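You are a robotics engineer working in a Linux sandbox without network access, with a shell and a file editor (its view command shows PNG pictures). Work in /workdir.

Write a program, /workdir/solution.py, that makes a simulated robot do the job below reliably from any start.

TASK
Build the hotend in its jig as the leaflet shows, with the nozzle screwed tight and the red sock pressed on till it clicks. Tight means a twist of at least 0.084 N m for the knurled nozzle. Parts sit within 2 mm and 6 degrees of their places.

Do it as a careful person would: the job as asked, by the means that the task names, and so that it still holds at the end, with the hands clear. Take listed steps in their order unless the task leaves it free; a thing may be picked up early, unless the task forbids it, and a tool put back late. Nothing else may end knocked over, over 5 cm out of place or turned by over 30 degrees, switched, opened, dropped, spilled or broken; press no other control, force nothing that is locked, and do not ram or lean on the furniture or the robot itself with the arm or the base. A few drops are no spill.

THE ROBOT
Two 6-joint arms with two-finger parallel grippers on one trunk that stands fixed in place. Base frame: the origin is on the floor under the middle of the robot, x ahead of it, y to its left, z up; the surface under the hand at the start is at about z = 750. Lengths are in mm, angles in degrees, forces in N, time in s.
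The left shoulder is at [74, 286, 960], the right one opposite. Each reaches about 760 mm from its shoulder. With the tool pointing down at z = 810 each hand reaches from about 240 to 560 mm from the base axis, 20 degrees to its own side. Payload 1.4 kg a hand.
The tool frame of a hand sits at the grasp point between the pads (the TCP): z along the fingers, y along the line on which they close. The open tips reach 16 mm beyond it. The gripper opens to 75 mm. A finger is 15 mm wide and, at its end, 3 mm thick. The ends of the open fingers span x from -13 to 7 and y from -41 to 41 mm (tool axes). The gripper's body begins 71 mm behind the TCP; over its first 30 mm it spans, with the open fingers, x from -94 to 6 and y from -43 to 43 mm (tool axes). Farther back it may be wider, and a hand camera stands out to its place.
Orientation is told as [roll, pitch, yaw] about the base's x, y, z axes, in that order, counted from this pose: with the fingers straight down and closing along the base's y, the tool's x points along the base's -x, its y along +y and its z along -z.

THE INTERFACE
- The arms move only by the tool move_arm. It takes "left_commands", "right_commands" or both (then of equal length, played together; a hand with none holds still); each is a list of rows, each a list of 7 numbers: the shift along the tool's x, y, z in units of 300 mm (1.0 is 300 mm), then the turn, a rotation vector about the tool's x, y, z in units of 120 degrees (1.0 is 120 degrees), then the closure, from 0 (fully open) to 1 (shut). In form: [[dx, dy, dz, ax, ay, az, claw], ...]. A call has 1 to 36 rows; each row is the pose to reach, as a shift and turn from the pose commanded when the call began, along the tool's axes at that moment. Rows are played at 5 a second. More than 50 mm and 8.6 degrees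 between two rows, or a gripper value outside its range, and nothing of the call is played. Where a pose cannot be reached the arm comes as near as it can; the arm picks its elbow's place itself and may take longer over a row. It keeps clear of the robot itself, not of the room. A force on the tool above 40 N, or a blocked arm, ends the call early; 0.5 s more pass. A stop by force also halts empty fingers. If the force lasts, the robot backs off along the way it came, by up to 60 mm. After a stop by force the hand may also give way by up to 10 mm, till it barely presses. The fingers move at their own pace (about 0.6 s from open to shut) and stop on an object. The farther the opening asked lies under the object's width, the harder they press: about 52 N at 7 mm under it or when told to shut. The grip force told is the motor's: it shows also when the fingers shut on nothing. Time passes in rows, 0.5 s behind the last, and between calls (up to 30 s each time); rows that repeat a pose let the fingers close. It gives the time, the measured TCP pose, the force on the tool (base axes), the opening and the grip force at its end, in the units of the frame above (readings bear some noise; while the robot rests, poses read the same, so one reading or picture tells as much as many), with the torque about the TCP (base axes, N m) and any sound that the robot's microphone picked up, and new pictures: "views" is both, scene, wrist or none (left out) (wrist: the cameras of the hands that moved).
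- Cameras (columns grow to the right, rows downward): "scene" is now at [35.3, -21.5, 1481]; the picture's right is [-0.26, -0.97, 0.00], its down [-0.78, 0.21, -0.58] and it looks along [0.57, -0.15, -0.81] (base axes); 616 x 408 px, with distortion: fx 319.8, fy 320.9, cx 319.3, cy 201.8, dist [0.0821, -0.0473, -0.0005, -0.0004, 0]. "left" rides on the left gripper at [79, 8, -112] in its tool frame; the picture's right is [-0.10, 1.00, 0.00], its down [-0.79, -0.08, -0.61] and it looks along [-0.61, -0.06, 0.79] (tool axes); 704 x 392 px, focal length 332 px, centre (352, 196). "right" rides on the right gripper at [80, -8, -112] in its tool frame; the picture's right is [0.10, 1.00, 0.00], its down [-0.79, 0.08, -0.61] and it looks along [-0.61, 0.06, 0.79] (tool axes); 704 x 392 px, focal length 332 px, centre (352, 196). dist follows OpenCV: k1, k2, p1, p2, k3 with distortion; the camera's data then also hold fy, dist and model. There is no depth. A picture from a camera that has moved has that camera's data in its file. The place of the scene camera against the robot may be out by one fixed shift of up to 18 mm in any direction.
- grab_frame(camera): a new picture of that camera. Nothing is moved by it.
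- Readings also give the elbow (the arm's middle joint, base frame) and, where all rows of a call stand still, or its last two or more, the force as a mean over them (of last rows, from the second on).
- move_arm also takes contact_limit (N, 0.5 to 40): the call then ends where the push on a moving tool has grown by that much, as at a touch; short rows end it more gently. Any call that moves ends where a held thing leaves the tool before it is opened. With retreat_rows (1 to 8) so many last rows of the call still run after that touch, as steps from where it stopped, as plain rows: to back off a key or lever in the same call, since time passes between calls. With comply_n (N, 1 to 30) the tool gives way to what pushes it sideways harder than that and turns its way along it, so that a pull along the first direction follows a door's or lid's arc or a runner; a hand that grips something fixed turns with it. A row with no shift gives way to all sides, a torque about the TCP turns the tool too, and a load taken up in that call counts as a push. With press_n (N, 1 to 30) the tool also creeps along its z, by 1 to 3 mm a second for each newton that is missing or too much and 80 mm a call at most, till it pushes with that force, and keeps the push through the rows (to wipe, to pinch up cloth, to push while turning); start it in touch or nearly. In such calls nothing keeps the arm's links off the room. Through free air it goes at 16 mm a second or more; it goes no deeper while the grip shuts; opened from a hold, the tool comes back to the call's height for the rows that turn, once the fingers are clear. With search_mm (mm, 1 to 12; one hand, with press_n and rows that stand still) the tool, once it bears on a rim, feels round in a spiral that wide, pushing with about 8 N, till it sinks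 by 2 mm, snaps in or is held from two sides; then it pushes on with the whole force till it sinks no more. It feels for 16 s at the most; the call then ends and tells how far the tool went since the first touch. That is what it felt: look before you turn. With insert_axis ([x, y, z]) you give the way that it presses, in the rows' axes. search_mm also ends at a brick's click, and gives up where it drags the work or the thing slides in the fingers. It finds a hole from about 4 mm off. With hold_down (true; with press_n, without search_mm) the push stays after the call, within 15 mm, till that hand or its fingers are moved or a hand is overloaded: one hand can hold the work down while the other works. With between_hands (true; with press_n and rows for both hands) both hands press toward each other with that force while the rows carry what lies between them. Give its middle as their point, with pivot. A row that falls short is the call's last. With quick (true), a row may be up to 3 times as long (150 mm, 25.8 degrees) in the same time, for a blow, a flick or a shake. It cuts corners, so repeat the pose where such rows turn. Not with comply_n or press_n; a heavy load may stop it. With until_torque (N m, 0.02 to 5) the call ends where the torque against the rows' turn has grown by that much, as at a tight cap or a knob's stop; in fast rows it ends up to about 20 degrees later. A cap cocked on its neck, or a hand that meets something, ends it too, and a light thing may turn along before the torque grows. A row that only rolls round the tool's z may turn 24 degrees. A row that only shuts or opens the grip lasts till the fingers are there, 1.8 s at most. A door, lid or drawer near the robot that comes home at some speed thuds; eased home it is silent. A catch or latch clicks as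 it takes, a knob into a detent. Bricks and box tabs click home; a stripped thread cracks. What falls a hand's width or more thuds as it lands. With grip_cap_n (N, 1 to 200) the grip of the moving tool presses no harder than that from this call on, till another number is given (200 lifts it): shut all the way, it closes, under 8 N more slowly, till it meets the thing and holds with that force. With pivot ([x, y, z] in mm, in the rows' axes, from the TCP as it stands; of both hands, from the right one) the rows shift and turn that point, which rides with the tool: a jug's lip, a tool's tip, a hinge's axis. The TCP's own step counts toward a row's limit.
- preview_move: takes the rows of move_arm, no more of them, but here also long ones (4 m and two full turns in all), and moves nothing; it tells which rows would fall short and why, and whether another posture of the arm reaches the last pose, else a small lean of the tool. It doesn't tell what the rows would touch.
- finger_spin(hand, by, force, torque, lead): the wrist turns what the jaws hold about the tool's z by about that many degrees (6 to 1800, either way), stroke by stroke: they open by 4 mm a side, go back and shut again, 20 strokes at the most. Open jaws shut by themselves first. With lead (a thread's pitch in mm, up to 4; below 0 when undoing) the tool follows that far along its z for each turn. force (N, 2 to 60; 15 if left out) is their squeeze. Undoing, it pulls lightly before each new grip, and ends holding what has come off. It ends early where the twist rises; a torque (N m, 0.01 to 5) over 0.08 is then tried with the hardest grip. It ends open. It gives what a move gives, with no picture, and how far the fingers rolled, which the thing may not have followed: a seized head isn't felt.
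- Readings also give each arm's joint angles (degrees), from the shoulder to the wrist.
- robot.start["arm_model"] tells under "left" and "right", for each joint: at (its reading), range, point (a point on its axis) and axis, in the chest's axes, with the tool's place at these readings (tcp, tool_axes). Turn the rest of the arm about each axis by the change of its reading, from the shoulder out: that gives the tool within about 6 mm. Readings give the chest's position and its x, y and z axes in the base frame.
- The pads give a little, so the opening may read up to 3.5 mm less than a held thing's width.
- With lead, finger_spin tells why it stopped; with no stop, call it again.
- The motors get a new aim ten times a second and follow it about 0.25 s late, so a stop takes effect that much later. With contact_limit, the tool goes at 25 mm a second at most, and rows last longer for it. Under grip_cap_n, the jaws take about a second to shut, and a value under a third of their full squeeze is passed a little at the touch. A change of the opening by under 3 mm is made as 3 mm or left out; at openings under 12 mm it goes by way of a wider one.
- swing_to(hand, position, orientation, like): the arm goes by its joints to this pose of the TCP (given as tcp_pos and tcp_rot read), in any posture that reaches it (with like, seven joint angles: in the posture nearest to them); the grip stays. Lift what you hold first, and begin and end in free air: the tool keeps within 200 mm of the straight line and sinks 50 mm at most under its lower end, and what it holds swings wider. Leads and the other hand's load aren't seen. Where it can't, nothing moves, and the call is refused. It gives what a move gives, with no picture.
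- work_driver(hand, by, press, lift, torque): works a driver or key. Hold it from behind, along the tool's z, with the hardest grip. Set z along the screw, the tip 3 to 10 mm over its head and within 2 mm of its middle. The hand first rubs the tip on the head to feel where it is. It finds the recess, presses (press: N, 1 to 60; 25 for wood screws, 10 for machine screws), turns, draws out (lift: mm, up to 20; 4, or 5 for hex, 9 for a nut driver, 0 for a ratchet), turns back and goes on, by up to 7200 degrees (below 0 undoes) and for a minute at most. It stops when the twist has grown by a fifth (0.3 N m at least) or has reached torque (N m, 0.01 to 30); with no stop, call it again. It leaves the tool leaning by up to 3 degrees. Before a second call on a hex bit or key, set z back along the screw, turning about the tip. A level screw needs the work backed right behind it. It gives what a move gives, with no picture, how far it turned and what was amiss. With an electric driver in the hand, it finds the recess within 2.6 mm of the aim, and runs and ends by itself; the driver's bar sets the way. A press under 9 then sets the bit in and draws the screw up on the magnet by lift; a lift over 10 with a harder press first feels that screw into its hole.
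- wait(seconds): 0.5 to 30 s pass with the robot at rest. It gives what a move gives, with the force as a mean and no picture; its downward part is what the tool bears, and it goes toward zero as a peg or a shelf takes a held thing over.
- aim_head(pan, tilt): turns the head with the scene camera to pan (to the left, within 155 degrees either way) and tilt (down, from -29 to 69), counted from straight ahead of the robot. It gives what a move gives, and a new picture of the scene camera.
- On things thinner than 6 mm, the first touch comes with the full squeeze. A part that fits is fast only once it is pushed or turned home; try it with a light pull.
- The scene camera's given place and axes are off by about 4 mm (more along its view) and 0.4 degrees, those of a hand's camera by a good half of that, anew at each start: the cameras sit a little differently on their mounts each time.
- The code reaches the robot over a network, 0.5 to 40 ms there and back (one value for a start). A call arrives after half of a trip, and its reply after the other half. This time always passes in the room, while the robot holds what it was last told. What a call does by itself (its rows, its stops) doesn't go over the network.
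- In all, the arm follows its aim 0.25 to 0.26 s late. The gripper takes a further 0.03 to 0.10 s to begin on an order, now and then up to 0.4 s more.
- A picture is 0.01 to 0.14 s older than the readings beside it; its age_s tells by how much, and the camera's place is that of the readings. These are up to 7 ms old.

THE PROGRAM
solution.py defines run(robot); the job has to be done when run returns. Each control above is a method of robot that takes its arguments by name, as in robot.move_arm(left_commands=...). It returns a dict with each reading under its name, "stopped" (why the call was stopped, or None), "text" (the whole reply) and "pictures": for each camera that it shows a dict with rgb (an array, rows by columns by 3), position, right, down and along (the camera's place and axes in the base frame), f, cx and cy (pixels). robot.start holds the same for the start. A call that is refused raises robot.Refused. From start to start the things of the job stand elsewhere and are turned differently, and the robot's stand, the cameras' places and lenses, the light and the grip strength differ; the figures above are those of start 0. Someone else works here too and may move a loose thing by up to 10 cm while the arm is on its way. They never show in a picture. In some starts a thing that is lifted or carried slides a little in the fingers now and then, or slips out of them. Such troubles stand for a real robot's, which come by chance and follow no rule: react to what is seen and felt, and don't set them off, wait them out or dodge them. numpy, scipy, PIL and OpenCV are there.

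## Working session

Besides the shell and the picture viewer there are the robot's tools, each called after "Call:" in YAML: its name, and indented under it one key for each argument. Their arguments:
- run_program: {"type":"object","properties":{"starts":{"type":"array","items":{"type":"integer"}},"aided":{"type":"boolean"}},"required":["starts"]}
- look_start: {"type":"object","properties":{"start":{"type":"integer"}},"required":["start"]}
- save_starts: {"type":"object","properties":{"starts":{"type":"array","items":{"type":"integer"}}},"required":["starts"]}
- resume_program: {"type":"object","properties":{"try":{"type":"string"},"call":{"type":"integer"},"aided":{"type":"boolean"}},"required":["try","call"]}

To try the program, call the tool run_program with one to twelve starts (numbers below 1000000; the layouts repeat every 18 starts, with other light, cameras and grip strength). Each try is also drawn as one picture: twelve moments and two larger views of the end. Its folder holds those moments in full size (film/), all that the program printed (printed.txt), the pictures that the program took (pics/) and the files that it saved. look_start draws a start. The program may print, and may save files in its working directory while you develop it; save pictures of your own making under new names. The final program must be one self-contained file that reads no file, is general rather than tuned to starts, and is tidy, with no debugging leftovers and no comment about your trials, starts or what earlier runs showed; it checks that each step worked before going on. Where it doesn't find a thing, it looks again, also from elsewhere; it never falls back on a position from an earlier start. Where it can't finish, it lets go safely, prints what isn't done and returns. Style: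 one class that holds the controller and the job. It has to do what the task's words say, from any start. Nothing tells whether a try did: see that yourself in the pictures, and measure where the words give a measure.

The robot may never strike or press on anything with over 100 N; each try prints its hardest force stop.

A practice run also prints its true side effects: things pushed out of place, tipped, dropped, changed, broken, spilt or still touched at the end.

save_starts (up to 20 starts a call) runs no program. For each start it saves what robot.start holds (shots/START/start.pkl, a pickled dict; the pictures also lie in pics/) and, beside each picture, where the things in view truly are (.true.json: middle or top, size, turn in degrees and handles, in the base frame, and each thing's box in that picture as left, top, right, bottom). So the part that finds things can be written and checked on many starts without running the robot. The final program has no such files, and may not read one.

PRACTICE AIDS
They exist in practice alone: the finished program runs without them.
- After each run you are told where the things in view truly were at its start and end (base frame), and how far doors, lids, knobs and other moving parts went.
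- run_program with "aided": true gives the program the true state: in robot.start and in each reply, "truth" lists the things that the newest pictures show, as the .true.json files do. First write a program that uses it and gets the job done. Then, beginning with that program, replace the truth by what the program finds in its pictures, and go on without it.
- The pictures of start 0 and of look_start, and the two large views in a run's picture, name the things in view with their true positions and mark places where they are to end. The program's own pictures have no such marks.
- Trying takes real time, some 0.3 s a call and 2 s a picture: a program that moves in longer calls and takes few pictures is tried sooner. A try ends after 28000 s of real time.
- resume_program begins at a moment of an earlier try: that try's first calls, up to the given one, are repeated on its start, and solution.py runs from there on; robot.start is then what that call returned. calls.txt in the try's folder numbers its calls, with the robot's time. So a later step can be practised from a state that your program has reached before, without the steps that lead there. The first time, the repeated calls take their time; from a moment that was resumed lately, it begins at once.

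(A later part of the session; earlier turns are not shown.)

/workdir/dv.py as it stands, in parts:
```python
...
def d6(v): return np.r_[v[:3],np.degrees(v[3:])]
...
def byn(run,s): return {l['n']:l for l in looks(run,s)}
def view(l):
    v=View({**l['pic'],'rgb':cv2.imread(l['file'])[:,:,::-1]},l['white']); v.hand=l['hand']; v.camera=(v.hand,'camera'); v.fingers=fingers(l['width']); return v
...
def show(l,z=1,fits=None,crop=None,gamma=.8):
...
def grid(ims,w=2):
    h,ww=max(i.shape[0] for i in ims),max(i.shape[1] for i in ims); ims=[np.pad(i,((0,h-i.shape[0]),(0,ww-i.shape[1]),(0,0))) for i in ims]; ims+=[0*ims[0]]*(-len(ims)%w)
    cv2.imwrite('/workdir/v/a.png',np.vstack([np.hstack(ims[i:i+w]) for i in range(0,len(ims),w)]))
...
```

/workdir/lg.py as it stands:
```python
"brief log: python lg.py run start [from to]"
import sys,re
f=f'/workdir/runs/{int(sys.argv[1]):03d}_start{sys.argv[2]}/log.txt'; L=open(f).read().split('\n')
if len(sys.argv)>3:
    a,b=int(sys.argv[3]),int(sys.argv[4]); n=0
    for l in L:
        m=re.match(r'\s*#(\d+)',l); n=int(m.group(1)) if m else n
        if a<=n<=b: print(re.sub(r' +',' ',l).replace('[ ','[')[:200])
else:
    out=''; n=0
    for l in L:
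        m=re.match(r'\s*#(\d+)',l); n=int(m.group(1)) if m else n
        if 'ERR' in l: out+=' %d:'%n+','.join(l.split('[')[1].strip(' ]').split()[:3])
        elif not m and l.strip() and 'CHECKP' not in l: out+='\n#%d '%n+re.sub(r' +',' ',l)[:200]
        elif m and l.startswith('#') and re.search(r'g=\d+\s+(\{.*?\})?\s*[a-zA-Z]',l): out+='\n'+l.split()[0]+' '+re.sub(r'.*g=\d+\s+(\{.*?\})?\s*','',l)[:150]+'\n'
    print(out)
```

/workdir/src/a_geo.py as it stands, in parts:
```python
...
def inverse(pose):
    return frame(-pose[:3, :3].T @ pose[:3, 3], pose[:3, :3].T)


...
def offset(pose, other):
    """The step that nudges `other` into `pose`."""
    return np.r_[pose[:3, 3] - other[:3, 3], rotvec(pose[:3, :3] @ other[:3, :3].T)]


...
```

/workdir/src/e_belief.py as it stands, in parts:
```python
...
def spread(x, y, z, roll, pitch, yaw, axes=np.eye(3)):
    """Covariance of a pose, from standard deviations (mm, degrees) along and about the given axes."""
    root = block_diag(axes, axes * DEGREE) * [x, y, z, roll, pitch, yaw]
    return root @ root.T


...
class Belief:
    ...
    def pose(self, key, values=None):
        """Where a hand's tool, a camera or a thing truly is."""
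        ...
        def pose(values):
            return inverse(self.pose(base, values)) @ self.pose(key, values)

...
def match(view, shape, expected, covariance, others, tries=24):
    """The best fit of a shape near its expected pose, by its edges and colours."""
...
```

Call:
run_program:
  starts: [7,3,17]
  aided: true

```text
start 7: the program ran to its end; ended at 1099 s after 617 calls; force stops 0; side effects: none; picture: runs/029_start7/film.png
truly, at the start (base frame, mm): hotend jig middle [485.0, -265.0, 772.0], turned -45.0 degrees; finned cooler middle [526.0, -140.0, 778.0], turned 77.0 degrees; fan shroud middle [529.0, -57.0, 767.0], turned -90.0 degrees; small fan middle [529.0, 0.0, 769.0], turned -90.0 degrees; insulator ring middle [513.0, 50.0, 759.0], turned -90.0 degrees; heater core middle [472.0, 83.0, 760.0], turned 20.0 degrees; knurled nozzle middle [557.0, 54.0, 760.0], turned -78.0 degrees; silicone sock middle [545.0, 141.0, 765.0], turned -90.0 degrees; rough bracket middle [520.0, 470.0, 771.0], turned -90.0 degrees; leaflet middle [676.0, -265.0, 919.0], turned -90.0 degrees; pasted board middle [525.0, 350.0, 756.0], turned -86.0 degrees; reflow hot plate start button middle [552.0, 525.0, 778.0], slid to -0.0 (shut 0.0, open 3.0); battery cell middle [520.0, 275.0, 759.0], turned 0.0 degrees; hotend tray middle [529.0, 5.0, 763.0], turned -90.0 degrees; battery cell middle [510.0, 240.0, 759.0], turned 0.0 degrees; soldering iron cord middle [606.0, -428.0, 756.0]
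truly, at the end (base frame, mm): hotend jig middle [485.0, -265.0, 772.0], turned -45.0 degrees; finned cooler middle [491.0, -260.0, 790.0], turned 134.0 degrees; fan shroud middle [486.0, -264.0, 795.0], turned -46.0 degrees; small fan middle [477.0, -273.0, 799.0], turned -46.0 degrees; heater core middle [490.0, -260.0, 824.0], turned 9.0 degrees; knurled nozzle middle [491.0, -260.0, 824.0], turned 94.0 degrees; silicone sock middle [521.0, 139.0, 765.0], turned -82.0 degrees; test fan middle [619.0, 190.0, 792.0], turned to 0.0 degrees (shut 0.0, open 360.0); battery cell middle [510.0, 240.0, 759.0], turned 0.0 degrees; hotend tray middle [532.0, 8.0, 763.0], turned -91.0 degrees; battery cell middle [520.0, 275.0, 759.0], turned 0.0 degrees; bench power supply output button middle [705.0, 148.0, 835.0], slid to -0.0 (shut 0.0, open 3.0); bench power supply volts dial middle [699.0, 222.0, 825.0], turned to 0.0 degrees (shut 0.0, open 180.0); bench power supply power switch middle [703.0, 240.0, 778.0], turned to -7.0 degrees (shut -7.0, open 7.0); pasted board middle [525.0, 350.0, 756.0], turned -86.0 degrees; cell charger test button middle [630.0, 390.0, 775.0], slid to -0.0 (shut 0.0, open 3.0)
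truly, parts that move: reflow hot plate start button slides from 0 (shut) to 3 (open) mm: -0 at the start, -0 to -0 on the way, -0 at the end; test fan turns from 0 (shut) to 360 (open) degrees: 0 at the start, 0 to 0 on the way, 0 at the end; bench power supply output button slides from 0 (shut) to 3 (open) mm: -0 at the start, -0 to -0 on the way, -0 at the end; bench power supply volts dial turns from 0 (shut) to 180 (open) degrees: 0 at the start, 0 to 0 on the way, 0 at the end; insert press knob slides from 0 (shut) to 75 (open) mm: -0 at the start, -0 to -0 on the way, -0 at the end; bench power supply power switch turns from -7 (shut) to 7 (open) degrees: -7 at the start, -7 to -7 on the way, -7 at the end; heat insert press power switch turns from -7 (shut) to 7 (open) degrees: -7 at the start, -7 to -7 on the way, -7 at the end; fume extractor power switch turns from -7 (shut) to 7 (open) degrees: -7 at the start, -7 to -7 on the way, -7 at the end
calls 617 real 3042 cpu 275 setbacks 7 left ['sock', 'press']

start 3: the program ran to its end; ended at 362 s after 183 calls; force stops 0; side effects: he sink is still touched; picture: runs/029_start3/film.png
truly, at the start (base frame, mm): hotend jig middle [486.0, -222.0, 772.0], turned 26.0 degrees; finned cooler middle [479.0, -120.0, 779.0], turned -90.0 degrees; fan shroud middle [479.0, -57.0, 767.0], turned -90.0 degrees; small fan middle [479.0, 0.0, 769.0], turned -90.0 degrees; insulator ring middle [463.0, 50.0, 759.0], turned -90.0 degrees; heater core middle [507.0, 73.0, 762.0], turned 146.0 degrees; knurled nozzle middle [439.0, 156.0, 761.0], turned -75.0 degrees; silicone sock middle [482.0, 145.0, 765.0], turned 100.0 degrees; rough bracket middle [470.0, 470.0, 771.0], turned -90.0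 degrees; reflow hot plate start button middle [502.0, 525.0, 778.0], slid to -0.0 (shut 0.0, open 3.0); pasted board middle [475.0, 350.0, 756.0], turned -86.0 degrees; battery cell middle [470.0, 275.0, 759.0], turned 0.0 degrees; battery cell middle [460.0, 240.0, 759.0], turned 0.0 degrees; cell charger test button middle [580.0, 390.0, 775.0], slid to -0.0 (shut 0.0, open 3.0); hotend tray middle [479.0, 5.0, 763.0], turned -90.0 degrees; leaflet middle [626.0, -265.0, 919.0], turned -90.0 degrees
truly, at the end (base frame, mm): hotend jig middle [486.0, -222.0, 772.0], turned 26.0 degrees; finned cooler middle [485.0, -211.0, 827.0], turned 28.0 degrees; fan shroud middle [478.0, -58.0, 767.0], turned -90.0 degrees; small fan middle [478.0, -1.0, 769.0], turned -90.0 degrees; insulator ring middle [463.0, 49.0, 759.0], turned -90.0 degrees; heater core middle [507.0, 72.0, 762.0], turned 145.0 degrees; knurled nozzle middle [439.0, 155.0, 761.0], turned -78.0 degrees; silicone sock middle [482.0, 144.0, 765.0], turned 100.0 degrees; leaflet middle [626.0, -265.0, 919.0], turned -90.0 degrees; hotend tray middle [478.0, 4.0, 763.0], turned -90.0 degrees; soldering iron cord middle [556.0, -428.0, 756.0]; insert press knob middle [666.0, -20.0, 980.0], slid to -0.0 (shut 0.0, open 75.0); soldering iron middle [575.0, -490.0, 789.0], turned -90.0 degrees; iron rest middle [550.0, -490.0, 774.0], turned -90.0 degrees; rough bracket middle [470.0, 470.0, 771.0], turned -90.0 degrees; pasted board middle [475.0, 350.0, 756.0], turned -86.0 degrees
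truly, parts that move: reflow hot plate start button slides from 0 (shut) to 3 (open) mm: -0 at the start, -0 to -0 on the way, -0 at the end; cell charger test button slides from 0 (shut) to 3 (open) mm: -0 at the start, -0 to -0 on the way, -0 at the end; test fan turns from 0 (shut) to 360 (open) degrees: 0 at the start, 0 to 0 on the way, 0 at the end; bench power supply output button slides from 0 (shut) to 3 (open) mm: -0 at the start, -0 to -0 on the way, -0 at the end; bench power supply volts dial turns from 0 (shut) to 180 (open) degrees: 0 at the start, 0 to 0 on the way, 0 at the end; insert press knob slides from 0 (shut) to 75 (open) mm: -0 at the start, -0 to -0 on the way, -0 at the end; bench power supply power switch turns from -7 (shut) to 7 (open) degrees: -7 at the start, -7 to -7 on the way, -7 at the end; fume extractor power switch turns from -7 (shut) to 7 (open) degrees: -7 at the start, -7 to -7 on the way, -7 at the end
calls 183 real 1056 cpu 158 setbacks 7 left ['cooler', 'shroud', 'fan', 'ring', 'core', 'nozzle', 'screw', 'sock', 'press']

start 17: the program ran to its end; ended at 1480 s after 748 calls; force stops 0; side effects: he sock is still touched; picture: runs/029_start17/film.png
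truly, at the start (base frame, mm): hotend jig middle [501.0, -92.0, 772.0], turned -177.0 degrees; finned cooler middle [579.0, -53.0, 767.0], turned 71.0 degrees; fan shroud middle [529.0, 93.0, 767.0], turned -90.0 degrees; small fan middle [529.0, 150.0, 769.0], turned -90.0 degrees; insulator ring middle [513.0, 200.0, 759.0], turned -90.0 degrees; heater core middle [561.0, 224.0, 762.0], turned 176.0 degrees; knurled nozzle middle [511.0, 263.0, 776.0], turned -90.0 degrees; silicone sock middle [545.0, 291.0, 765.0], turned -90.0 degrees; battery cell middle [520.0, 425.0, 759.0], turned 0.0 degrees; battery cell middle [510.0, 390.0, 759.0], turned 0.0 degrees; pasted board middle [525.0, 500.0, 756.0], turned -86.0 degrees; rough bracket middle [520.0, 620.0, 771.0], turned -90.0 degrees; hotend tray middle [529.0, 155.0, 763.0], turned -90.0 degrees; leaflet middle [676.0, -115.0, 919.0], turned -90.0 degrees; cell charger test button middle [630.0, 540.0, 775.0], slid to -0.0 (shut 0.0, open 3.0)
truly, at the end (base frame, mm): hotend jig middle [501.0, -92.0, 772.0], turned -177.0 degrees; finned cooler middle [502.0, -100.0, 790.0], turned -177.0 degrees; fan shroud middle [501.0, -93.0, 795.0], turned -176.0 degrees; small fan middle [501.0, -81.0, 799.0], turned -176.0 degrees; heater core middle [501.0, -100.0, 824.0], turned 138.0 degrees; knurled nozzle middle [502.0, -100.0, 824.0], turned 148.0 degrees; silicone sock middle [550.0, 289.0, 765.0], turned -87.0 degrees; test fan middle [619.0, 340.0, 792.0], turned to 0.0 degrees (shut 0.0, open 360.0); battery cell middle [510.0, 390.0, 759.0], turned 0.0 degrees; hotend tray middle [530.0, 154.0, 763.0], turned -91.0 degrees; battery cell middle [520.0, 425.0, 759.0], turned 0.0 degrees; bench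 power supply volts dial middle [699.0, 372.0, 825.0], turned to 0.0 degrees (shut 0.0, open 180.0); pasted board middle [525.0, 500.0, 756.0], turned -86.0 degrees; cell charger test button middle [630.0, 540.0, 775.0], slid to -0.0 (shut 0.0, open 3.0); cell charger middle [700.0, 540.0, 767.0], turned -90.0 degrees; insert press knob middle [716.0, 130.0, 980.0], slid to -0.0 (shut 0.0, open 75.0)
truly, parts that move: cell charger test button slides from 0 (shut) to 3 (open) mm: -0 at the start, -0 to -0 on the way, -0 at the end; test fan turns from 0 (shut) to 360 (open) degrees: 0 at the start, 0 to 0 on the way, 0 at the end; insert press knob slides from 0 (shut) to 75 (open) mm: -0 at the start, -0 to -0 on the way, -0 at the end; bench power supply output button slides from 0 (shut) to 3 (open) mm: -0 at the start, -0 to -0 on the way, -0 at the end; bench power supply volts dial turns from 0 (shut) to 180 (open) degrees: 0 at the start, 0 to 0 on the way, 0 at the end; bench power supply power switch turns from -7 (shut) to 7 (open) degrees: -7 at the start, -7 to -7 on the way, -7 at the end; fume extractor power switch turns from -7 (shut) to 7 (open) degrees: -7 at the start, -7 to -7 on the way, -7 at the end; heat insert press power switch turns from -7 (shut) to 7 (open) degrees: -7 at the start, -7 to -7 on the way, -7 at the end
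calls 748 real 3934 cpu 556 setbacks 7 left ['sock', 'press']
```

```bash
cd /workdir; python3 lg.py 29 3 | cut -c1-260; echo; python3 lg.py 29 7 | cut -c1-220
```

```text
#30 STEP cooler #30
#38 PLAN cooler right [3.7 0.3 0.4 0. ] w28+12 [ 3. -29. -1.] [-60. -30. 0.] 0s
#51 STEP cooler held #51
#51 PLAN cooler right [3.4 0. 0.4 0. ] w28+12 [ 3. -29. -1.] [-61. -30. 0.] 0s 63:0.6,0.,15.5 64:1.6,-0.2,15.6 66:2.6,1.,15.2 67:2.9,0.1,15.2 68:3.,0.8,15.2 70:3.,0.5,15.2 71:3.3,0.5,15.2 72:3.,0.2,15.5 74:3.6,0.6,15.2 75:3.5,0.7,15.3 76:4.1,-1.8,15.3 78:4.4,0
#82 PRINT Setback: the cooler does not go in
#84 STEP cooler held #84
#84 PLAN cooler right [6.6 0. 0.3 3.3] w28+12 [-60. -30. 1.] [-10. -30. 0.] STAGE [320. -40. 750.] 2s
#89 right hand out of reach, approached as far as the arm can: row 3 (row 3: the arm would meet the robot's body; short by 7.0 mm and 1.0 degrees)

#90 right hand out of reach, approached as far as the arm can: row 1 (row 1: the arm would meet the robot's body; short by 4.0 mm and 1.0 degrees)

#91 right hand out of reach, approached as far as the arm can: row 1 (row 1: the arm would meet the robot's body; short by 4.0 mm and 1.0 degrees)

#92 right hand out of reach, approached as far as the arm can: row 7 (row 7: the arm would meet the robot's body; short by 4.0 mm and 1.0 degrees)

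#95 STEP cooler #95
#102 PLAN cooler right [6.3 1.6 1.7 0. ] w28+12 [129. 38. 1.] [-60. -60. -0.] 0s
#117 STEP cooler held #117
#117 PLAN cooler right [5.2 0. 2.2 0. ] w28+12 [128. 38. 0.] [-61. -61. 1.] 0s
#125 PRINT Setback: the jig is not where it was
#127 STEP cooler held #127
#131 STEP cooler held #131
#131 PLAN cooler right [4.9 0. 1.9 0. ] w28+12 [ -0. -21. 0.] [-61. -61. 0.] 0s
#138 PRINT Setback: the jig is not where it was
#140 STEP cooler held #140
#147 STEP cooler held #147
#147 PLAN cooler right [4.6 0. 1.6 0. ] w28+12 [ 35. -20. -0.] [-61. -58. 0.] 0s
#152 PRINT Setback: the jig is not where it was
#154 STEP cooler held #154
#161 STEP cooler held #161
#161 PLAN cooler right [4.5 0. 1.5 0. ] w28+12 [ 35. -20. -0.] [-61. -56. 0.] 0s
#164 PRINT Setback: the jig is not where it was
#166 STEP cooler held #166
#169 STEP cooler held #169
#169 PLAN cooler right [4.5 0. 1.5 0. ] w28+12 [ -0. -21. 0.] [-61. -56. 0.] 0s
#172 PRINT Setback: the jig is not where it was
#174 STEP cooler held #174
#180 STEP cooler held #180
#180 PLAN cooler right [4.5 0. 1.5 0. ] w28+12 [ 35. -20. 0.] [-61. -56. 0.] 0s
#183 PRINT Setback: the jig is not where it was


#30 STEP cooler #30
#38 PLAN cooler right [3.4 0.2 0.1 0. ] w28+12 [-14. -15. 4.] [ 44. -15. 0.] 0s
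#51 STEP cooler held #51
#51 PLAN cooler right [3.1 0. 0.1 0. ] w28+12 [-14. -15. 3.] [ 45. -15. -0.] 0s 62:-1.1,-0.9,5.6 63:-1.2,-1.7,2.5 64:-1.6,-0.8,2. 65:-1.2,-2.,2.4 67:-0.8,-1.2,2.5 68:-0.7,-2.8,2.6
#72 SEATED cooler jig est [-0.1 -0.1 0.4] true [ 0.7 7.8 790. ] 766.0 tilt 0 yaw -180.0
#72 STEP shroud #72
#80 PLAN shroud right [3.5 0.3 0.2 0. ] w37+12 [ -0. -26. 1.] [ 45. -25. -0.] 0s
#94 STEP shroud held #94
#94 PLAN shroud right [3.2 0. 0.2 0. ] w37+12 [ -0. -26. 1.] [ 45. -25. 0.] 0s 106:-0.4,-0.5,30.9 107:1.8,-0.8,31.2 109:-0.3,-1.8,26.3 110:-1.4,-1.4,20. 111:-1.3,-0.1,13.9 112:-1.,-0.,7.1 113:-1.1,-1.5,2.8 114:-0.2,-0.1,
#120 SEATED shroud cooler est [-0.2 -0.1 0.9] true [ -0. 1.4 795. ] 781.0 tilt 0 yaw 0.0
#120 STEP fan #120
#134 PLAN fan right [3.5 0.3 0.2 0. ] w30+12 [ -1. -23. 1.] [ 45. -21. -0.] 0s
#148 STEP fan held #148
#148 PLAN fan right [3.2 0. 0.2 0. ] w30+12 [ -1. -23. 1.] [ 45. -23. -1.] 0s 158:-0.5,0.9,20.1 159:-1.2,-0.2,18.2 160:0.9,0.2,14.4 162:0.3,-0.6,8.2
#167 SEATED fan shroud est [ 0.3 0.1 -0.2] true [ 0.7 -12. 799. ] 784.0 tilt 1 yaw 1.0
#167 STEP ring #167
#176 PLAN ring right [4.7 1. 0.2 0. ] w18+12 [ 8. -23. -1.] [ 35. -20. 0.] 0s
#191 STEP ring held #191
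#191 PLAN ring right [3.7 0. 0.2 0. ] w18+12 [ 39. -22. -2.] [ 35. -20. 0.] 0s 202:0.2,-0.7,-0.3
#207 SEATED ring cooler est [ 0. -0. -0.4] true [ 0.7 7.8 815. ] 810.0 tilt 0 yaw -18.0
#207 STEP core #207
#216 PLAN core right [3.7 0.6 0.1 0. ] w20+12 [ 11. -35. -3.] [ 25. -11. 1.] 0s
#231 STEP core held #231
#231 PLAN core right [3.1 0. 0.1 0. ] w20+12 [ -1. -36. 2.] [ 15. -13. 1.] 0s 244:1.1,0.5,-1.8
#249 SEATED core ring est [-0.1 0.3 0.3] true [ -0. 7.1 824. ] 816.0 tilt 0 yaw 68.0
#249 STEP nozzle #249
#262 PLAN nozzle left [14.9 5. 0.2 5.4] w12.6+6 [-79. 3. 22.] [-40. 3. 0.] STAGE [346.6 17.7 752.6] 7s
#276 STEP nozzle held #276
#276 PLAN nozzle left [9.9 0. 0.2 5.4] w12.6+6 [-79. 4. 23.] [-40. 3. -0.] STAGE [346.6 17.7 752.6] 7s
#285 STEP nozzle #285
#293 PLAN nozzle right [5.4 1.2 1.1 0. ] w12.6+12 [142. 32. 0.] [-67. -49. 3.] 0s
#306 STEP nozzle held #306
#306 PLAN nozzle right [4. 0. 1. 0.] w12.6+12 [143. 32. 0.] [-67. -48. 3.] 0s 318:2.9,-0.9,30.3 319:-0.5,1.1,25.5 321:-0.5,0.9,18.9 322:-0.6,1.,12.1 323:-0.1,-0.7,10.4
#328 SEATED nozzle core est [-0. 0. 6.2] true [ -0. 8.5 830. ] 808.0 tilt 0 yaw 178.0
#328 STEP screw #328
#328 STROKE right 0 104 -70
#439 stopped in row 3 (right hand): the torque grew by the amount asked; the commanded pose is now the measured one stopped in row 3 (right hand): the torq

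#447 stopped in row 4 (right hand): the torque grew by the amount asked; the commanded pose is now the measured one stopped in row 4 (right hand): the torq

#450 STEP sock #450
#458 PLAN sock right [4.5 0.9 0.6 0. ] w26+12 [ 39. -42. -0.] [-57. -39. 2.] 0s
#471 PRINT Setback: the fingers did not close on the sock as meant
#474 STEP sock #474
#483 PLAN sock right [4.6 0.9 0.6 0. ] w26+12 [ 39. -42. -0.] [-57. -39. 2.] 0s
#496 PRINT Setback: the fingers did not close on the sock as meant
#499 STEP sock #499
#508 PLAN sock right [4.6 0.9 0.6 0. ] w26+12 [ 39. -42. -0.] [-57. -39. 2.] 0s
#521 PRINT Setback: the fingers did not close on the sock as meant
#524 STEP sock #524
#533 PLAN sock right [4.6 1. 0.6 0. ] w26+12 [ 41. -41. -1.] [-57. -39. 2.] 0s
#546 PRINT Setback: the fingers did not close on the sock as meant
#549 STEP sock #549
#558 PLAN sock right [4.6 1. 0.6 0. ] w26+12 [ 41. -41. -1.] [-57. -39. 2.] 0s
#571 PRINT Setback: the fingers did not close on the sock as meant
#574 STEP sock #574
#583 PLAN sock right [4.7 1. 0.6 0. ] w26+12 [ 40. -41. -0.] [-57. -39. 2.] 0s
#596 PRINT Setback: the fingers did not close on the sock as meant
#599 STEP sock #599
#608 PLAN sock right [4.7 1. 0.6 0. ] w26+12 [ 48. -41. -1.] [-57. -39. 2.] 0s
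#617 PRINT Setback: the sock is not where it was
```

```bash
cd /workdir; python3 lg.py 29 17 | cut -c1-220
```

```text
#30 STEP cooler #30
#58 STEP cooler #58
#68 PLAN cooler right [16.1 6.2 2.4 3.3] w22+6 [ 72. -47. 0.] [-60. 50. -0.] STAGE [320. -40. 750.] 2s
#82 STEP cooler held #82
#82 PLAN cooler right [9.8 0. 2.2 3.3] w22+6 [ 73. -47. 0.] [-60. 48. -0.] STAGE [320. -40. 750.] 2s
#92 STEP cooler #92
#101 PLAN cooler right [3.4 0.1 0.2 0. ] w28+12 [ 29. -14. 1.] [ 94. -15. -0.] 0s
#112 STEP cooler held #112
#112 PLAN cooler right [3.3 0. 0.3 0. ] w28+12 [ 30. -15. 0.] [ 94. -15. 0.] 0s 124:-0.6,0.,6.2 125:-0.9,-0.6,1. 127:-0.3,-0.3,1.
#132 SEATED cooler jig est [0. 0.1 0.2] true [ -0.6 8. 790. ] 766.0 tilt 0 yaw 0.0
#132 STEP shroud #132
#141 PLAN shroud left [4.4 0.6 0.8 0. ] w37+12 [ 1. -40. -1.] [-86. -41. -0.] 0s
#156 STEP shroud held #156
#156 PLAN shroud left [3.8 0. 0.8 0. ] w37+12 [ 1. -40. -1.] [-87. -41. 0.] 0s 169:0.8,-1.6,30.5 170:-1.,-0.3,27.2 172:0.2,2.4,17.8 173:-0.3,1.2,11. 174:-0.4,0.4,7.5 175:-0.3,0.4,2.5 176:-0.5,0.,0.8
#181 SEATED shroud cooler est [0.1 0. 0.2] true [ 0.1 2. 795. ] 781.0 tilt 0 yaw 1.0
#181 STEP fan #181
#190 PLAN fan left [4.3 0.5 0.8 0. ] w30+12 [ 0. -37. -0.] [-86. -34. -0.] 0s
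#203 STEP fan held #203
#203 PLAN fan left [3.7 0. 0.7 0. ] w30+12 [ 0. -38. -0.] [-86. -37. -1.] 0s 213:0.1,1.6,21.2 214:-0.4,-0.6,19.6 215:-0.6,-0.1,15.4 217:0.5,0.9,10.6 218:0.4,0.7,6.9
#223 SEATED fan shroud est [-0.2 -0. -0. ] true [ 0.4 -12. 799. ] 784.0 tilt 1 yaw 0.0
#223 STEP ring #223
#232 PLAN ring left [7. 0.3 0.1 3.6] w18+12 [-111. -5. 1.] [-50. -5. 0.] STAGE [320. 40. 750.] 7s
#245 STEP ring held #245
#245 PLAN ring left [6.7 0. 0.2 3.6] w18+12 [-112. -5. -0.] [-130. -3. 1.] STAGE [320. -40. 750.] 7s
#254 STEP ring #254
#263 PLAN ring right [3.5 0.1 0.4 0. ] w18+12 [70. -9. -0.] [ 84. -10. 0.] 1s
#274 STEP ring held #274
#274 PLAN ring right [3.3 0. 0.3 0. ] w18+12 [ 49. -10. -0.] [ 84. -10. 0.] 0s
#278 PRINT Setback: the ring has shifted in the fingers
#280 STEP ring held #280
#280 PLAN ring right [6.5 0. 0.1 3.4] w18+12 [ 84. -10. -0.] [ 50. -10. 0.] STAGE [320. -40. 750.] 7s
#295 SEATED fan shroud est [-0.1 -0.2 -0.1] true [ 0.4 -12. 799. ] 784.0 tilt 1 yaw 0.0
#295 STEP ring #295
#302 PLAN ring right [3.5 0.1 0.4 0. ] w18+12 [60. -9. -0.] [ 74. -10. -0.] 0s
#315 STEP ring held #315
#315 PLAN ring right [6.5 0. 0.1 3.4] w18+12 [ 51. -10. -0.] [ 50. -10. 0.] STAGE [320. -40. 750.] 8s
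#329 SEATED fan shroud est [-0.1 -0.2 -0.1] true [ 0.4 -12. 799. ] 784.0 tilt 1 yaw 0.0
#329 STEP ring #329
#336 PLAN ring right [3.5 0.1 0.4 0. ] w18+12 [70. -9. -0.] [ 74. -10. -0.] 0s
#346 STEP ring held #346
#346 PLAN ring right [3.4 0. 0.4 0. ] w18+12 [ 49. -10. 0.] [ 74. -10. -0.] 1s 358:-1.1,-0.3,1.6 359:0.3,-0.4,1.7
#364 SEATED ring cooler est [-0.3 -0. 0.4] true [ -0.6 8. 815. ] 810.0 tilt 0 yaw 46.0
#364 STEP core #364
#373 PLAN core left [4. 0.5 0.6 0. ] w20+12 [-14. -36. 1.] [-46. -35. 0.] 0s
#387 STEP core held #387
#387 PLAN core left [3.6 0. 0.6 0. ] w20+12 [-34. -35. 1.] [-46. -37. 0.] 0s 399:1.3,-1.2,4.2 400:1.6,-2.1,4.8 402:3.1,-3.9,5.5 403:2.8,-2.8,4.8 404:3.2,-3.2,4.9
#405 PRINT Setback: the jig is not where it was
#407 STEP core held #407
#410 STEP core held #410
#410 PLAN core left [3.6 0. 0.6 0. ] w20+12 [ -9. -30. -1.] [-37. -39. -0.] 0s 421:0.2,1.,0.4
#426 SEATED core ring est [-0.2 -0.1 1.3] true [ -0.6 8. 824. ] 816.0 tilt 0 yaw -32.0
#426 STEP nozzle #426
#440 PLAN nozzle left [4.1 0.4 0.7 0. ] w12.6+12 [-36. -33. 0.] [-45. -31. -0.] 0s
#452 STEP nozzle held #452
#452 PLAN nozzle left [3.6 0. 0.6 0. ] w12.6+12 [ 27. -32. -2.] [-45. -33. -0.] 0s 465:-0.4,0.9,26.5 466:-0.3,1.2,18.8 467:-1.4,0.2,14.9 468:-1.3,0.,12. 469:0.,-0.1,11.1 471:-2.1,0.2,7.3
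#476 SEATED nozzle core est [-0.2 -0.2 7. ] true [ 0.4 8. 830. ] 808.0 tilt 0 yaw 80.0
#476 STEP screw #476
#476 STROKE right -10 92 -46
#611 stopped in row 3 (right hand): the torque grew by the amount asked; the commanded pose is now the measured one stopped in row 3 (right hand): the torq

#618 stopped in row 15 (right hand): the torque grew by the amount asked; the commanded pose is now the measured one stopped in row 15 (right hand): the to

#621 STEP sock #621
#629 PLAN sock left [3.9 0.4 0.6 0. ] w26+12 [ 42. -31. -1.] [-36. -34. 0.] 0s
#640 PRINT Setback: the fingers did not close on the sock as meant
#643 STEP sock #643
#651 PLAN sock left [3.9 0.4 0.6 0. ] w26+12 [ 43. -31. -1.] [-36. -34. 0.] 0s
#662 PRINT Setback: the fingers did not close on the sock as meant
#665 STEP sock #665
#673 PLAN sock left [3.9 0.4 0.6 0. ] w26+12 [ 43. -31. -1.] [-36. -34. 0.] 0s
#683 PRINT Setback: the fingers did not close on the sock as meant
#686 STEP sock #686
#694 PLAN sock left [3.9 0.3 0.6 0. ] w26+12 [ 32. -31. -1.] [-36. -34. 0.] 0s
#706 PRINT Setback: the fingers did not close on the sock as meant
#709 STEP sock #709
#737 PLAN sock left [3.9 0.4 0.6 0. ] w26+12 [ 36. -32. -1.] [-36. -34. 0.] 0s
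#748 PRINT Setback: the fingers did not close on the sock as meant
```

```bash
cd /workdir; python3 lg.py 29 3 0 66 | grep -v "^#.*move_\|^#.*swing" | grep "jig\|tray\|cooler" | cut -c1-150; python3 lg.py 29 7 466 472 | cut -c1-170; python3 lg.py 29 17 637 641 | cut -c1-170
```

```text
 #11 SEEK tray 0.19 beat -1.00 12s vs truth [7.6 -10.4 0. ] yaw -84/-90 tilt 0/0
 #11 SEEK jig -0.23 beat -1.00 4s vs truth [33.2 -28.6 0.5] yaw 32/26 tilt 0/0
 #21 tray 0.80 moved [-6.9 -3.9 0. 0. -0. -2.1] vs truth [-0.4 -17.3 0. ] yaw -86/-90 tilt 0/0
 #21 noseek tray 1s
 #21 SEEK jig 0.15 beat -0.23 3s vs truth [17.5 -15.5 0.5] yaw 29/26 tilt 0/0
 #25 tray 0.68 moved [-0.5 3.4 0. -0. -0. 0.8] vs truth [-0.5 -13. 0. ] yaw -85/-90 tilt 0/0
 #25 noseek tray 2s
 #25 noseek jig 1s
 #25 noseek cooler 7s
 #30 tray 0.79 moved [2. 0.9 -0. 0. -0. 0.2] vs truth [1.5 -11.9 -0.1] yaw -85/-90 tilt 0/0
 #30 noseek tray 1s
 #30 jig -0.13 moved [0. 0. 0. 0. 0. 0.] vs truth [21.6 -10.8 0.5] yaw 30/26 tilt 0/0
 #30 SEEK jig 0.06 beat -1.00 5s vs truth [25.1 -13.5 0.5] yaw 32/26 tilt 0/0
 #30 SEEK cooler 0.43 beat -1.00 2s vs truth [17. -10.3 -0.6] yaw -86/-90 tilt 1/0
STEP cooler #30
 #34 noseek tray 1s
 #34 jig 0.07 moved [-3. 0.1 0. -0. -0. -0.6] vs truth [22.8 -13.1 0.5] yaw 32/26 tilt 0/0
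 #34 noseek jig 3s
 #34 cooler 0.59 moved [-2.8 -0.5 1.6 0.3 -0. 0.7] vs truth [12.6 -9.9 1. ] yaw -86/-90 tilt 1/0
 #34 noseek cooler 1s
 #38 tray 0.85 moved [0.1 0.1 0. -0. 0. 0. ] vs truth [3.2 -10.3 -0.1] yaw -86/-90 tilt 0/0
 #38 noseek tray 1s
 #38 jig 0.38 moved [-2.5 5.8 0. -0. -0. -1.7] vs truth [19.6 -7.9 0.5] yaw 30/26 tilt 0/0
 #38 noseek jig 3s
 #38 cooler 0.75 moved [-3.2 1.5 0.7 -0.7 1.8 -1.2] vs truth [10.6 -7.9 1.6] yaw -87/-90 tilt 1/0
 #38 noseek cooler 1s
PLAN cooler right [3.7 0.3 0.4 0. ] w28+12 [3. -29. -1.] [-60. -30. 0.] 0s
 #42 tray 0.76 moved [-0.1 0.1 0. -0. 0. -0.2] vs truth [3.2 -10. -0.1] yaw -86/-90 tilt 0/0
 #42 cooler 0.85 moved [-0.5 -0.1 0.7 0.1 0.2 0.2] vs truth [9.8 -7.9 2.3] yaw -87/-90 tilt 1/0
 #46 tray 0.78 moved [0.1 -0.1 -0. -0. 0. -0. ] vs truth [3.2 -10. -0.1] yaw -86/-90 tilt 0/0
 #46 cooler 0.88 moved [-0.1 0.3 -0.1 -0. 0.1 -0. ] vs truth [9.7 -7.6 2.2] yaw -87/-90 tilt 1/0
 #51 cooler 0.95 moved [0.2 -0.1 0.2 -0.2 0. 0.1] vs truth [9.8 -6.9 3.1] yaw -87/-90 tilt 2/0
STEP cooler held #51
PLAN cooler right [3.4 0. 0.4 0. ] w28+12 [3. -29. -1.] [-61. -30. 0.] 0s
 #55 jig 0.26 moved [-9.7 -2.9 0. -0. 0. 1.1] vs truth [9. -10.5 0.5] yaw 31/26 tilt 0/0
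 #55 cooler 0.92 moved [-0. 0.1 -0. 0.1 0.1 0.1] vs truth [7.6 -6. 3.8] yaw -150/-153 tilt 1/2
 #59 jig 0.11 moved [0.3 1. 0. 0. 0. -0.1] vs truth [9.3 -9.5 0.5] yaw 31/26 tilt 0/0
 #59 cooler 0.88 moved [0.1 -0.1 0. -0.1 -0.1 -0. ] vs truth [7.7 -6.3 3.1] yaw -149/-152 tilt 0/2
 ERR cooler [0.6 0. 15.5 -0.2 0.1 -0. ]
 ERR cooler [1.6 -0.2 15.6 -0.6 0.1 0.2]
 #65 jig 0.15 moved [0.2 -0.1 0. -0. 0. 0.1] vs truth [9.5 -9.7 0.5] yaw 31/26 tilt 0/0
 #65 cooler 0.91 moved [0. -0. 0. -0. -0. 0.] vs truth [7.8 -6.4 2.7] yaw -149/-152 tilt 1/3
 ERR cooler [2.6 1. 15.2 -0.8 -0.1 0.6]
#466 t=881 move_ r [533.5 134.5 784.1] ypr=[39. -41. -0.] F=[6 6 -1] tz=-0.05 w=38.2 g=0 
 #467 sock 0.87 moved [-0.1 0.2 0. 0. 0.2 0.2] vs truth [-3. -0.3 1.4] yaw -1/-90 tilt 2/0
#468 t=883 move_ r [541.7 140.6 788. ] ypr=[39. -43. -0.] F=[-2 -1 2] tz=-0.05 w=38.2 g=0 
#469 t=884 move_ r [539.2 138.5 774.9] ypr=[39. -42. 0.] F=[-8 -7 0] tz=0.0 w=38.2 g=0 
#470 t=885 move_ r [538.8 136.8 775.6] ypr=[39. -42. -0.] F=[-7 -6 -1] tz=0.03 w=38.2 g=0 
#471 t=888 move_ r [540.2 137.7 782.5] ypr=[39. -42. -0.] F=[1 1 -1] tz=0.02 w=19.0 g=8 {'grip_cap_n': 10} 
PRINT Setback: the fingers did not close on the sock as meant
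#472 t=889 move_ r [540.9 138.4 781. ] ypr=[39. -42. -0.] F=[9 8 0] tz=0.0 w=19.0 g=8 
#637 t=1312 move_ l [548.6 294.2 778.2] ypr=[42. -31. -1.] F=[0 0 2] tz=-0.08 w=38.1 g=0 
#638 t=1313 move_ l [548.6 295.2 775.6] ypr=[43. -31. -1.] F=[1 -1 2] tz=-0.04 w=38.1 g=0 
#639 t=1314 move_ l [547.4 296.5 775.3] ypr=[42. -31. -1.] F=[-1 0 -1] tz=0.05 w=38.1 g=0 
#640 t=1316 move_ l [547.7 296.9 775.4] ypr=[42. -31. -1.] F=[-2 0 0] tz=0.01 w=18.9 g=7 {'grip_cap_n': 10} 
PRINT Setback: the fingers did not close on the sock as meant
#641 t=1317 move_ l [547.7 296.9 775.5] ypr=[42. -31. -1.] F=[0 0 1] tz=0.01 w=18.9 g=6 
```

```bash
cd /workdir; export OPENBLAS_NUM_THREADS=1; python3 - <<'E'
from dv import *
L=byn(29,3); print(list(L))
grid([show(L[n]) for n in [n for n in L if n>8][:2]+[n for n in L if 20<n<66][-6:][::2]+[125]])
E
```

```text
[3, 5, 7, 11, 13, 15, 17, 21, 25, 30, 34, 38, 42, 46, 51, 55, 59, 65, 69, 73, 77, 81, 88, 98, 102, 107, 111, 117, 121, 125, 131, 134, 138, 144, 147, 150, 152, 158, 161, 164, 169, 172, 177, 180, 183]
```

View /workdir/v/a.png

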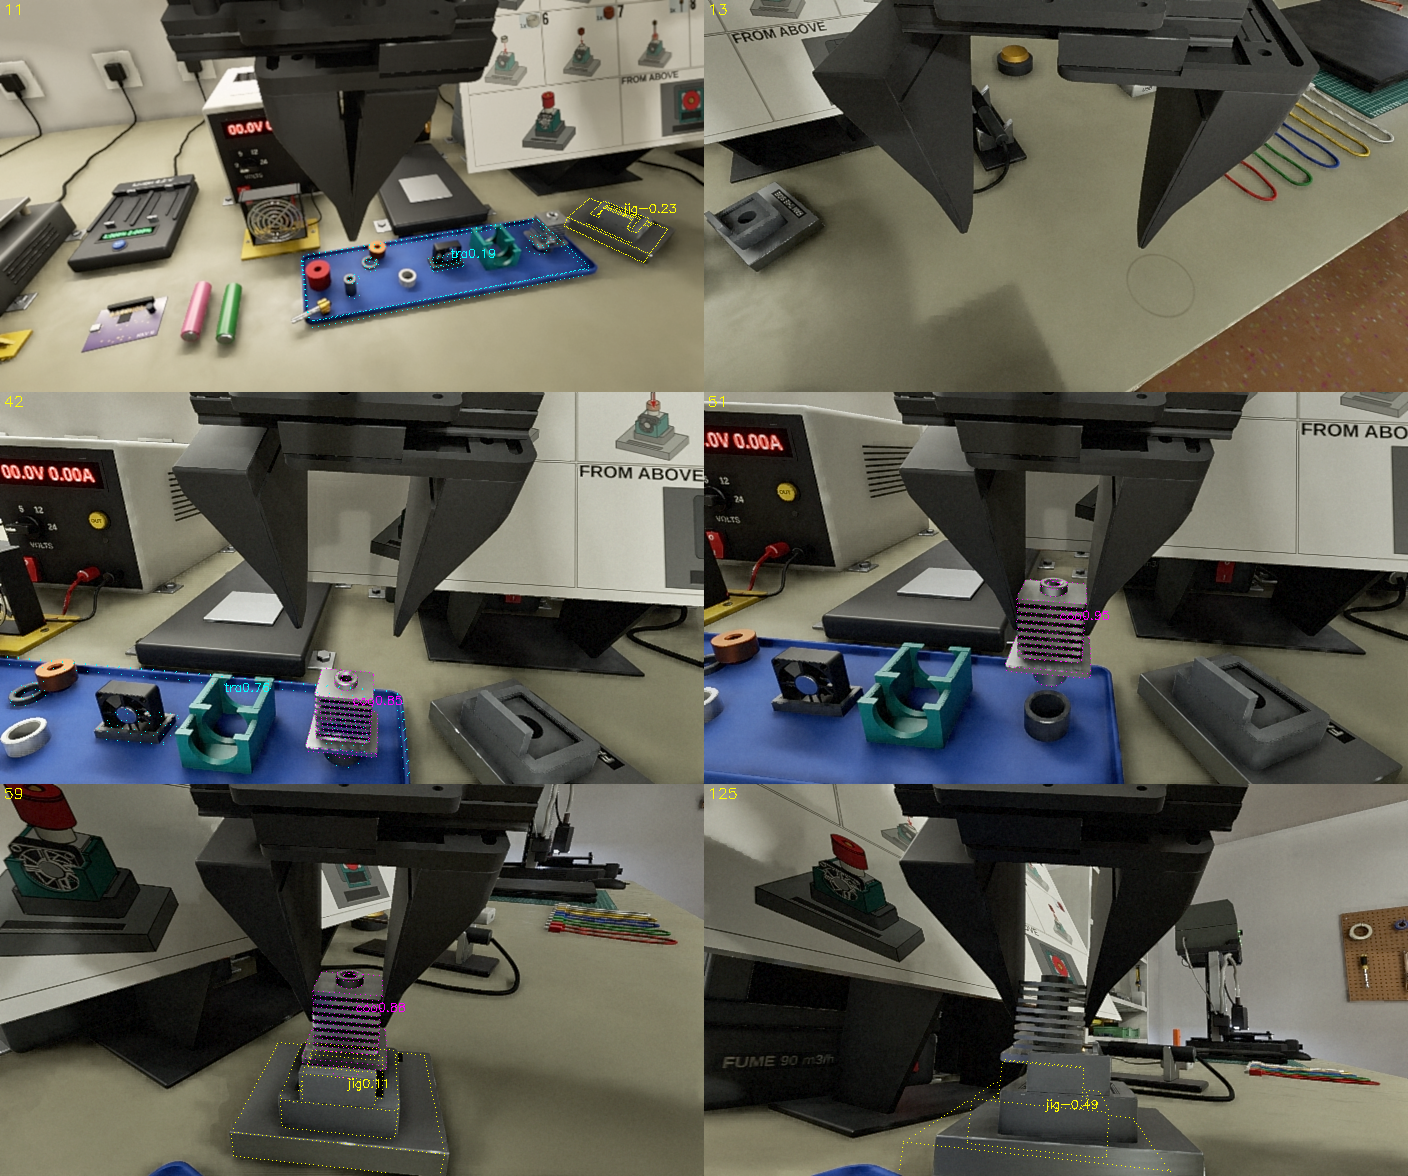

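```bash
cd /workdir; export OPENBLAS_NUM_THREADS=1; python3 - <<'E'
from dv import *
L=byn(29,3)
for n in (11,21,25,30,38,55):
    b=L[n]['belief']
    if n in(25,55):
      for h in SIDES: print(n,h,'off',np.degrees(b.values[h,'offset']),'sag',np.degrees(b.values[h,'sag']),'cam',d6(offset(b.values[h,'camera'],L[3]['belief'].values[h,'camera'])))
I=[show(L[n],2,crop=c) for n,c in ((21,(100,150,452,346)),(21,(300,150,652,346)),(30,(250,150,602,346)),(38,(250,150,602,346)),(55,(176,196,528,392)),(59,(176,196,528,392)))]
grid(I)
E
```

```text
25 left off [ 0.17 -0.11  0.5  -0.07 -1.78 -1.94] sag [ 0.   -0.01 -0.06  1.    0.54  0.  ] cam [ 1.24 -0.61 -1.41 -0.2   0.04  0.08]
25 right off [-0.13 -0.51 -0.44 -0.3   2.32 -2.3 ] sag [ 0.   -0.05 -0.14  0.99  0.44  0.  ] cam [-0.73 -1.21  1.9   0.02 -0.06  0.08]
55 left off [-0.03 -0.34  0.19  0.48 -1.3  -1.42] sag [ 0.    0.03 -0.07  1.06  0.51  0.  ] cam [ 1.21 -0.62 -1.4  -0.2   0.06  0.08]
55 right off [ 0.56 -0.67  0.65 -2.19  2.52 -2.21] sag [ 0.   -0.01 -0.1   0.99  0.64  0.  ] cam [-0.66 -1.3   1.8  -0.02 -0.06  0.06]
```

View /workdir/v/a.png

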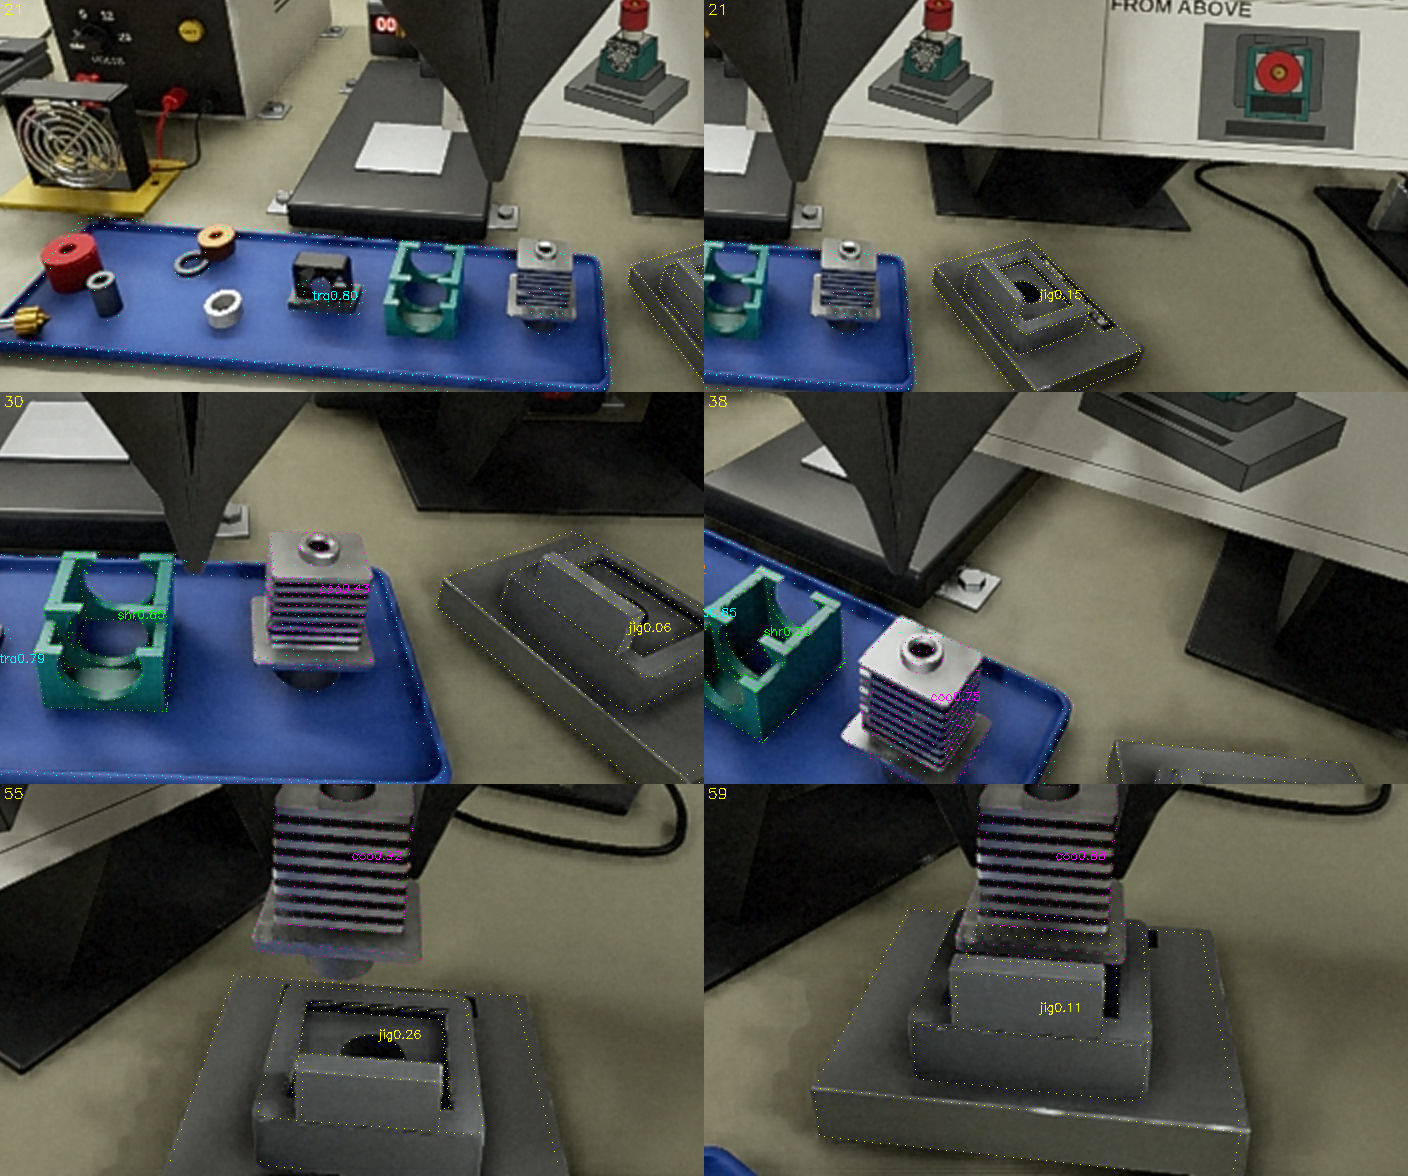

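```bash
cd /workdir; export OPENBLAS_NUM_THREADS=1; cat > t.py <<'E'
from dv import *
L=byn(29,3); I=[]
for n in (11,21,25,30,34,38,42,55,59,65,125):
    l=L[n]; v=view(l); b=l['belief']; cam=inverse(b.pose(v.camera)); fits=[]
    for name,sc,P in {f[0]:f for f in l['fits'] if f[0] in FLOORS}.values():
        H=[(v.fingers,cam@b.pose(v.hand))]+[(SHAPES[o],cam@b.pose(o)) for o in PARTS if o in b.values]
        f0=match(v,SHAPES[name],P,spread(*[.1]*6),H,2); out=''
        for k in (1,2):
            t=time.time(); f=match(v,SHAPES[name],P,spread(*[3*k]*3,*[1.2*k]*3),H,60); R=inverse(cam)
            out+=f" | {f.score:.2f} {d6(offset(R@f.seen,R@P)).round(1)} {time.time()-t:.1f}s"
        print(n,name,f'{f0.score:.2f} sh{f0.share:.2f}',out); fits.append((name,f.score,f.seen))
    if n in(21,55,59,125): I.append(show(l,2,fits,crop=(176,196,528,392) if n>21 else (100,150,452,346)))
grid(I)
E
python3 t.py | sed 's/  */ /g'
```

```text
11 tray 0.70 sh1.00 | 0.71 [ 0.6 -0.1 -0.6 -0.1 -0.4 -0.2] 0.3s | 0.70 [ 0.8 -0.5 -0.7 -1.1 -0.5 -1. ] 0.5s
11 jig -0.08 sh1.00 | -0.06 [-0.4 0.7 -0.1 1.1 0.5 -0.2] 0.2s | 0.01 [-3. 1.3 4.4 -2.7 -1.1 -1.7] 0.3s
21 tray 0.79 sh1.00 | 0.86 [ 0.3 0.3 -0.4 -0.6 -0.1 -0.5] 0.3s | 0.82 [-0.2 0.3 -1.1 -1.3 1.2 -0.8] 0.6s
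21 jig 0.31 sh1.00 | 0.33 [-1.1 0.2 1. -0.4 0.5 -0.2] 0.3s | 0.35 [-1.7 0.3 1.7 -0.8 0.6 -0.2] 0.5s
25 tray 0.66 sh0.91 | 0.79 [-0.7 0.8 0.8 -0.8 -0.2 -0.6] 0.5s | 0.90 [ 1. 2.1 -1.6 -1.9 -0.9 -1.8] 0.9s
30 tray 0.74 sh0.76 | 0.84 [-1. -0.6 0.2 -0.9 1.4 -0.3] 0.5s | 0.84 [-1.1 -0.6 0.3 -1. 1.6 -0.3] 0.8s
30 jig 0.19 sh1.00 | 0.32 [-1.7 0.3 2.1 -1.4 -0.2 -0.4] 0.3s | 0.47 [-8.6 3.2 6.2 -1.7 1.3 -2.1] 0.7s
34 jig 0.05 sh1.00 | 0.33 [-4. 0.8 2.3 -0.3 0. -0.2] 0.3s | 0.38 [-4.5 1.4 2.8 -0.5 0.6 -1. ] 0.5s
38 tray 0.87 sh0.71 | 0.95 [ 0.2 -0.1 -0.8 0. 0.6 -0.3] 0.4s | 0.95 [-0.3 -0. 0.4 -0.3 1.1 -0.3] 0.6s
38 jig 0.36 sh0.38 | 0.50 [-1.3 -0.5 2. -1.1 -0. 0.1] 0.2s | 0.53 [-2.6 -0.8 3.7 -1.6 0.1 -0.1] 0.5s
42 tray 0.76 sh0.27 | 1.01 [-1. -0.6 0.8 -0.1 1.6 0.1] 0.3s | 1.10 [-2.5 0.1 2.4 -1.4 2.3 -1. ] 0.4s
55 jig 0.24 sh0.70 | 0.70 [-2.6 2.6 3.2 -0.5 1.3 -1.1] 0.4s | 0.79 [-3.4 3.3 4.1 -0.7 2. -1.8] 0.7s
59 jig 0.12 sh0.80 | 0.63 [-2.6 1.6 2.9 -0.8 1.2 -1.1] 0.4s | 0.65 [-3.2 1.9 3.4 -1. 1.5 -1.4] 0.8s
65 jig 0.15 sh0.82 | 0.54 [-2.4 0.8 1.8 -0.7 1. -1.6] 0.4s | 0.54 [-3.2 1.2 3. -1.7 1.2 -1.7] 0.8s
125 jig -0.76 sh0.78 | 0.88 [-9.4 -6. 4.5 -0.6 2. 0. ] 0.4s | 1.15 [-10.2 -6.1 4.5 -0.7 2.5 -1.7] 0.8s
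```

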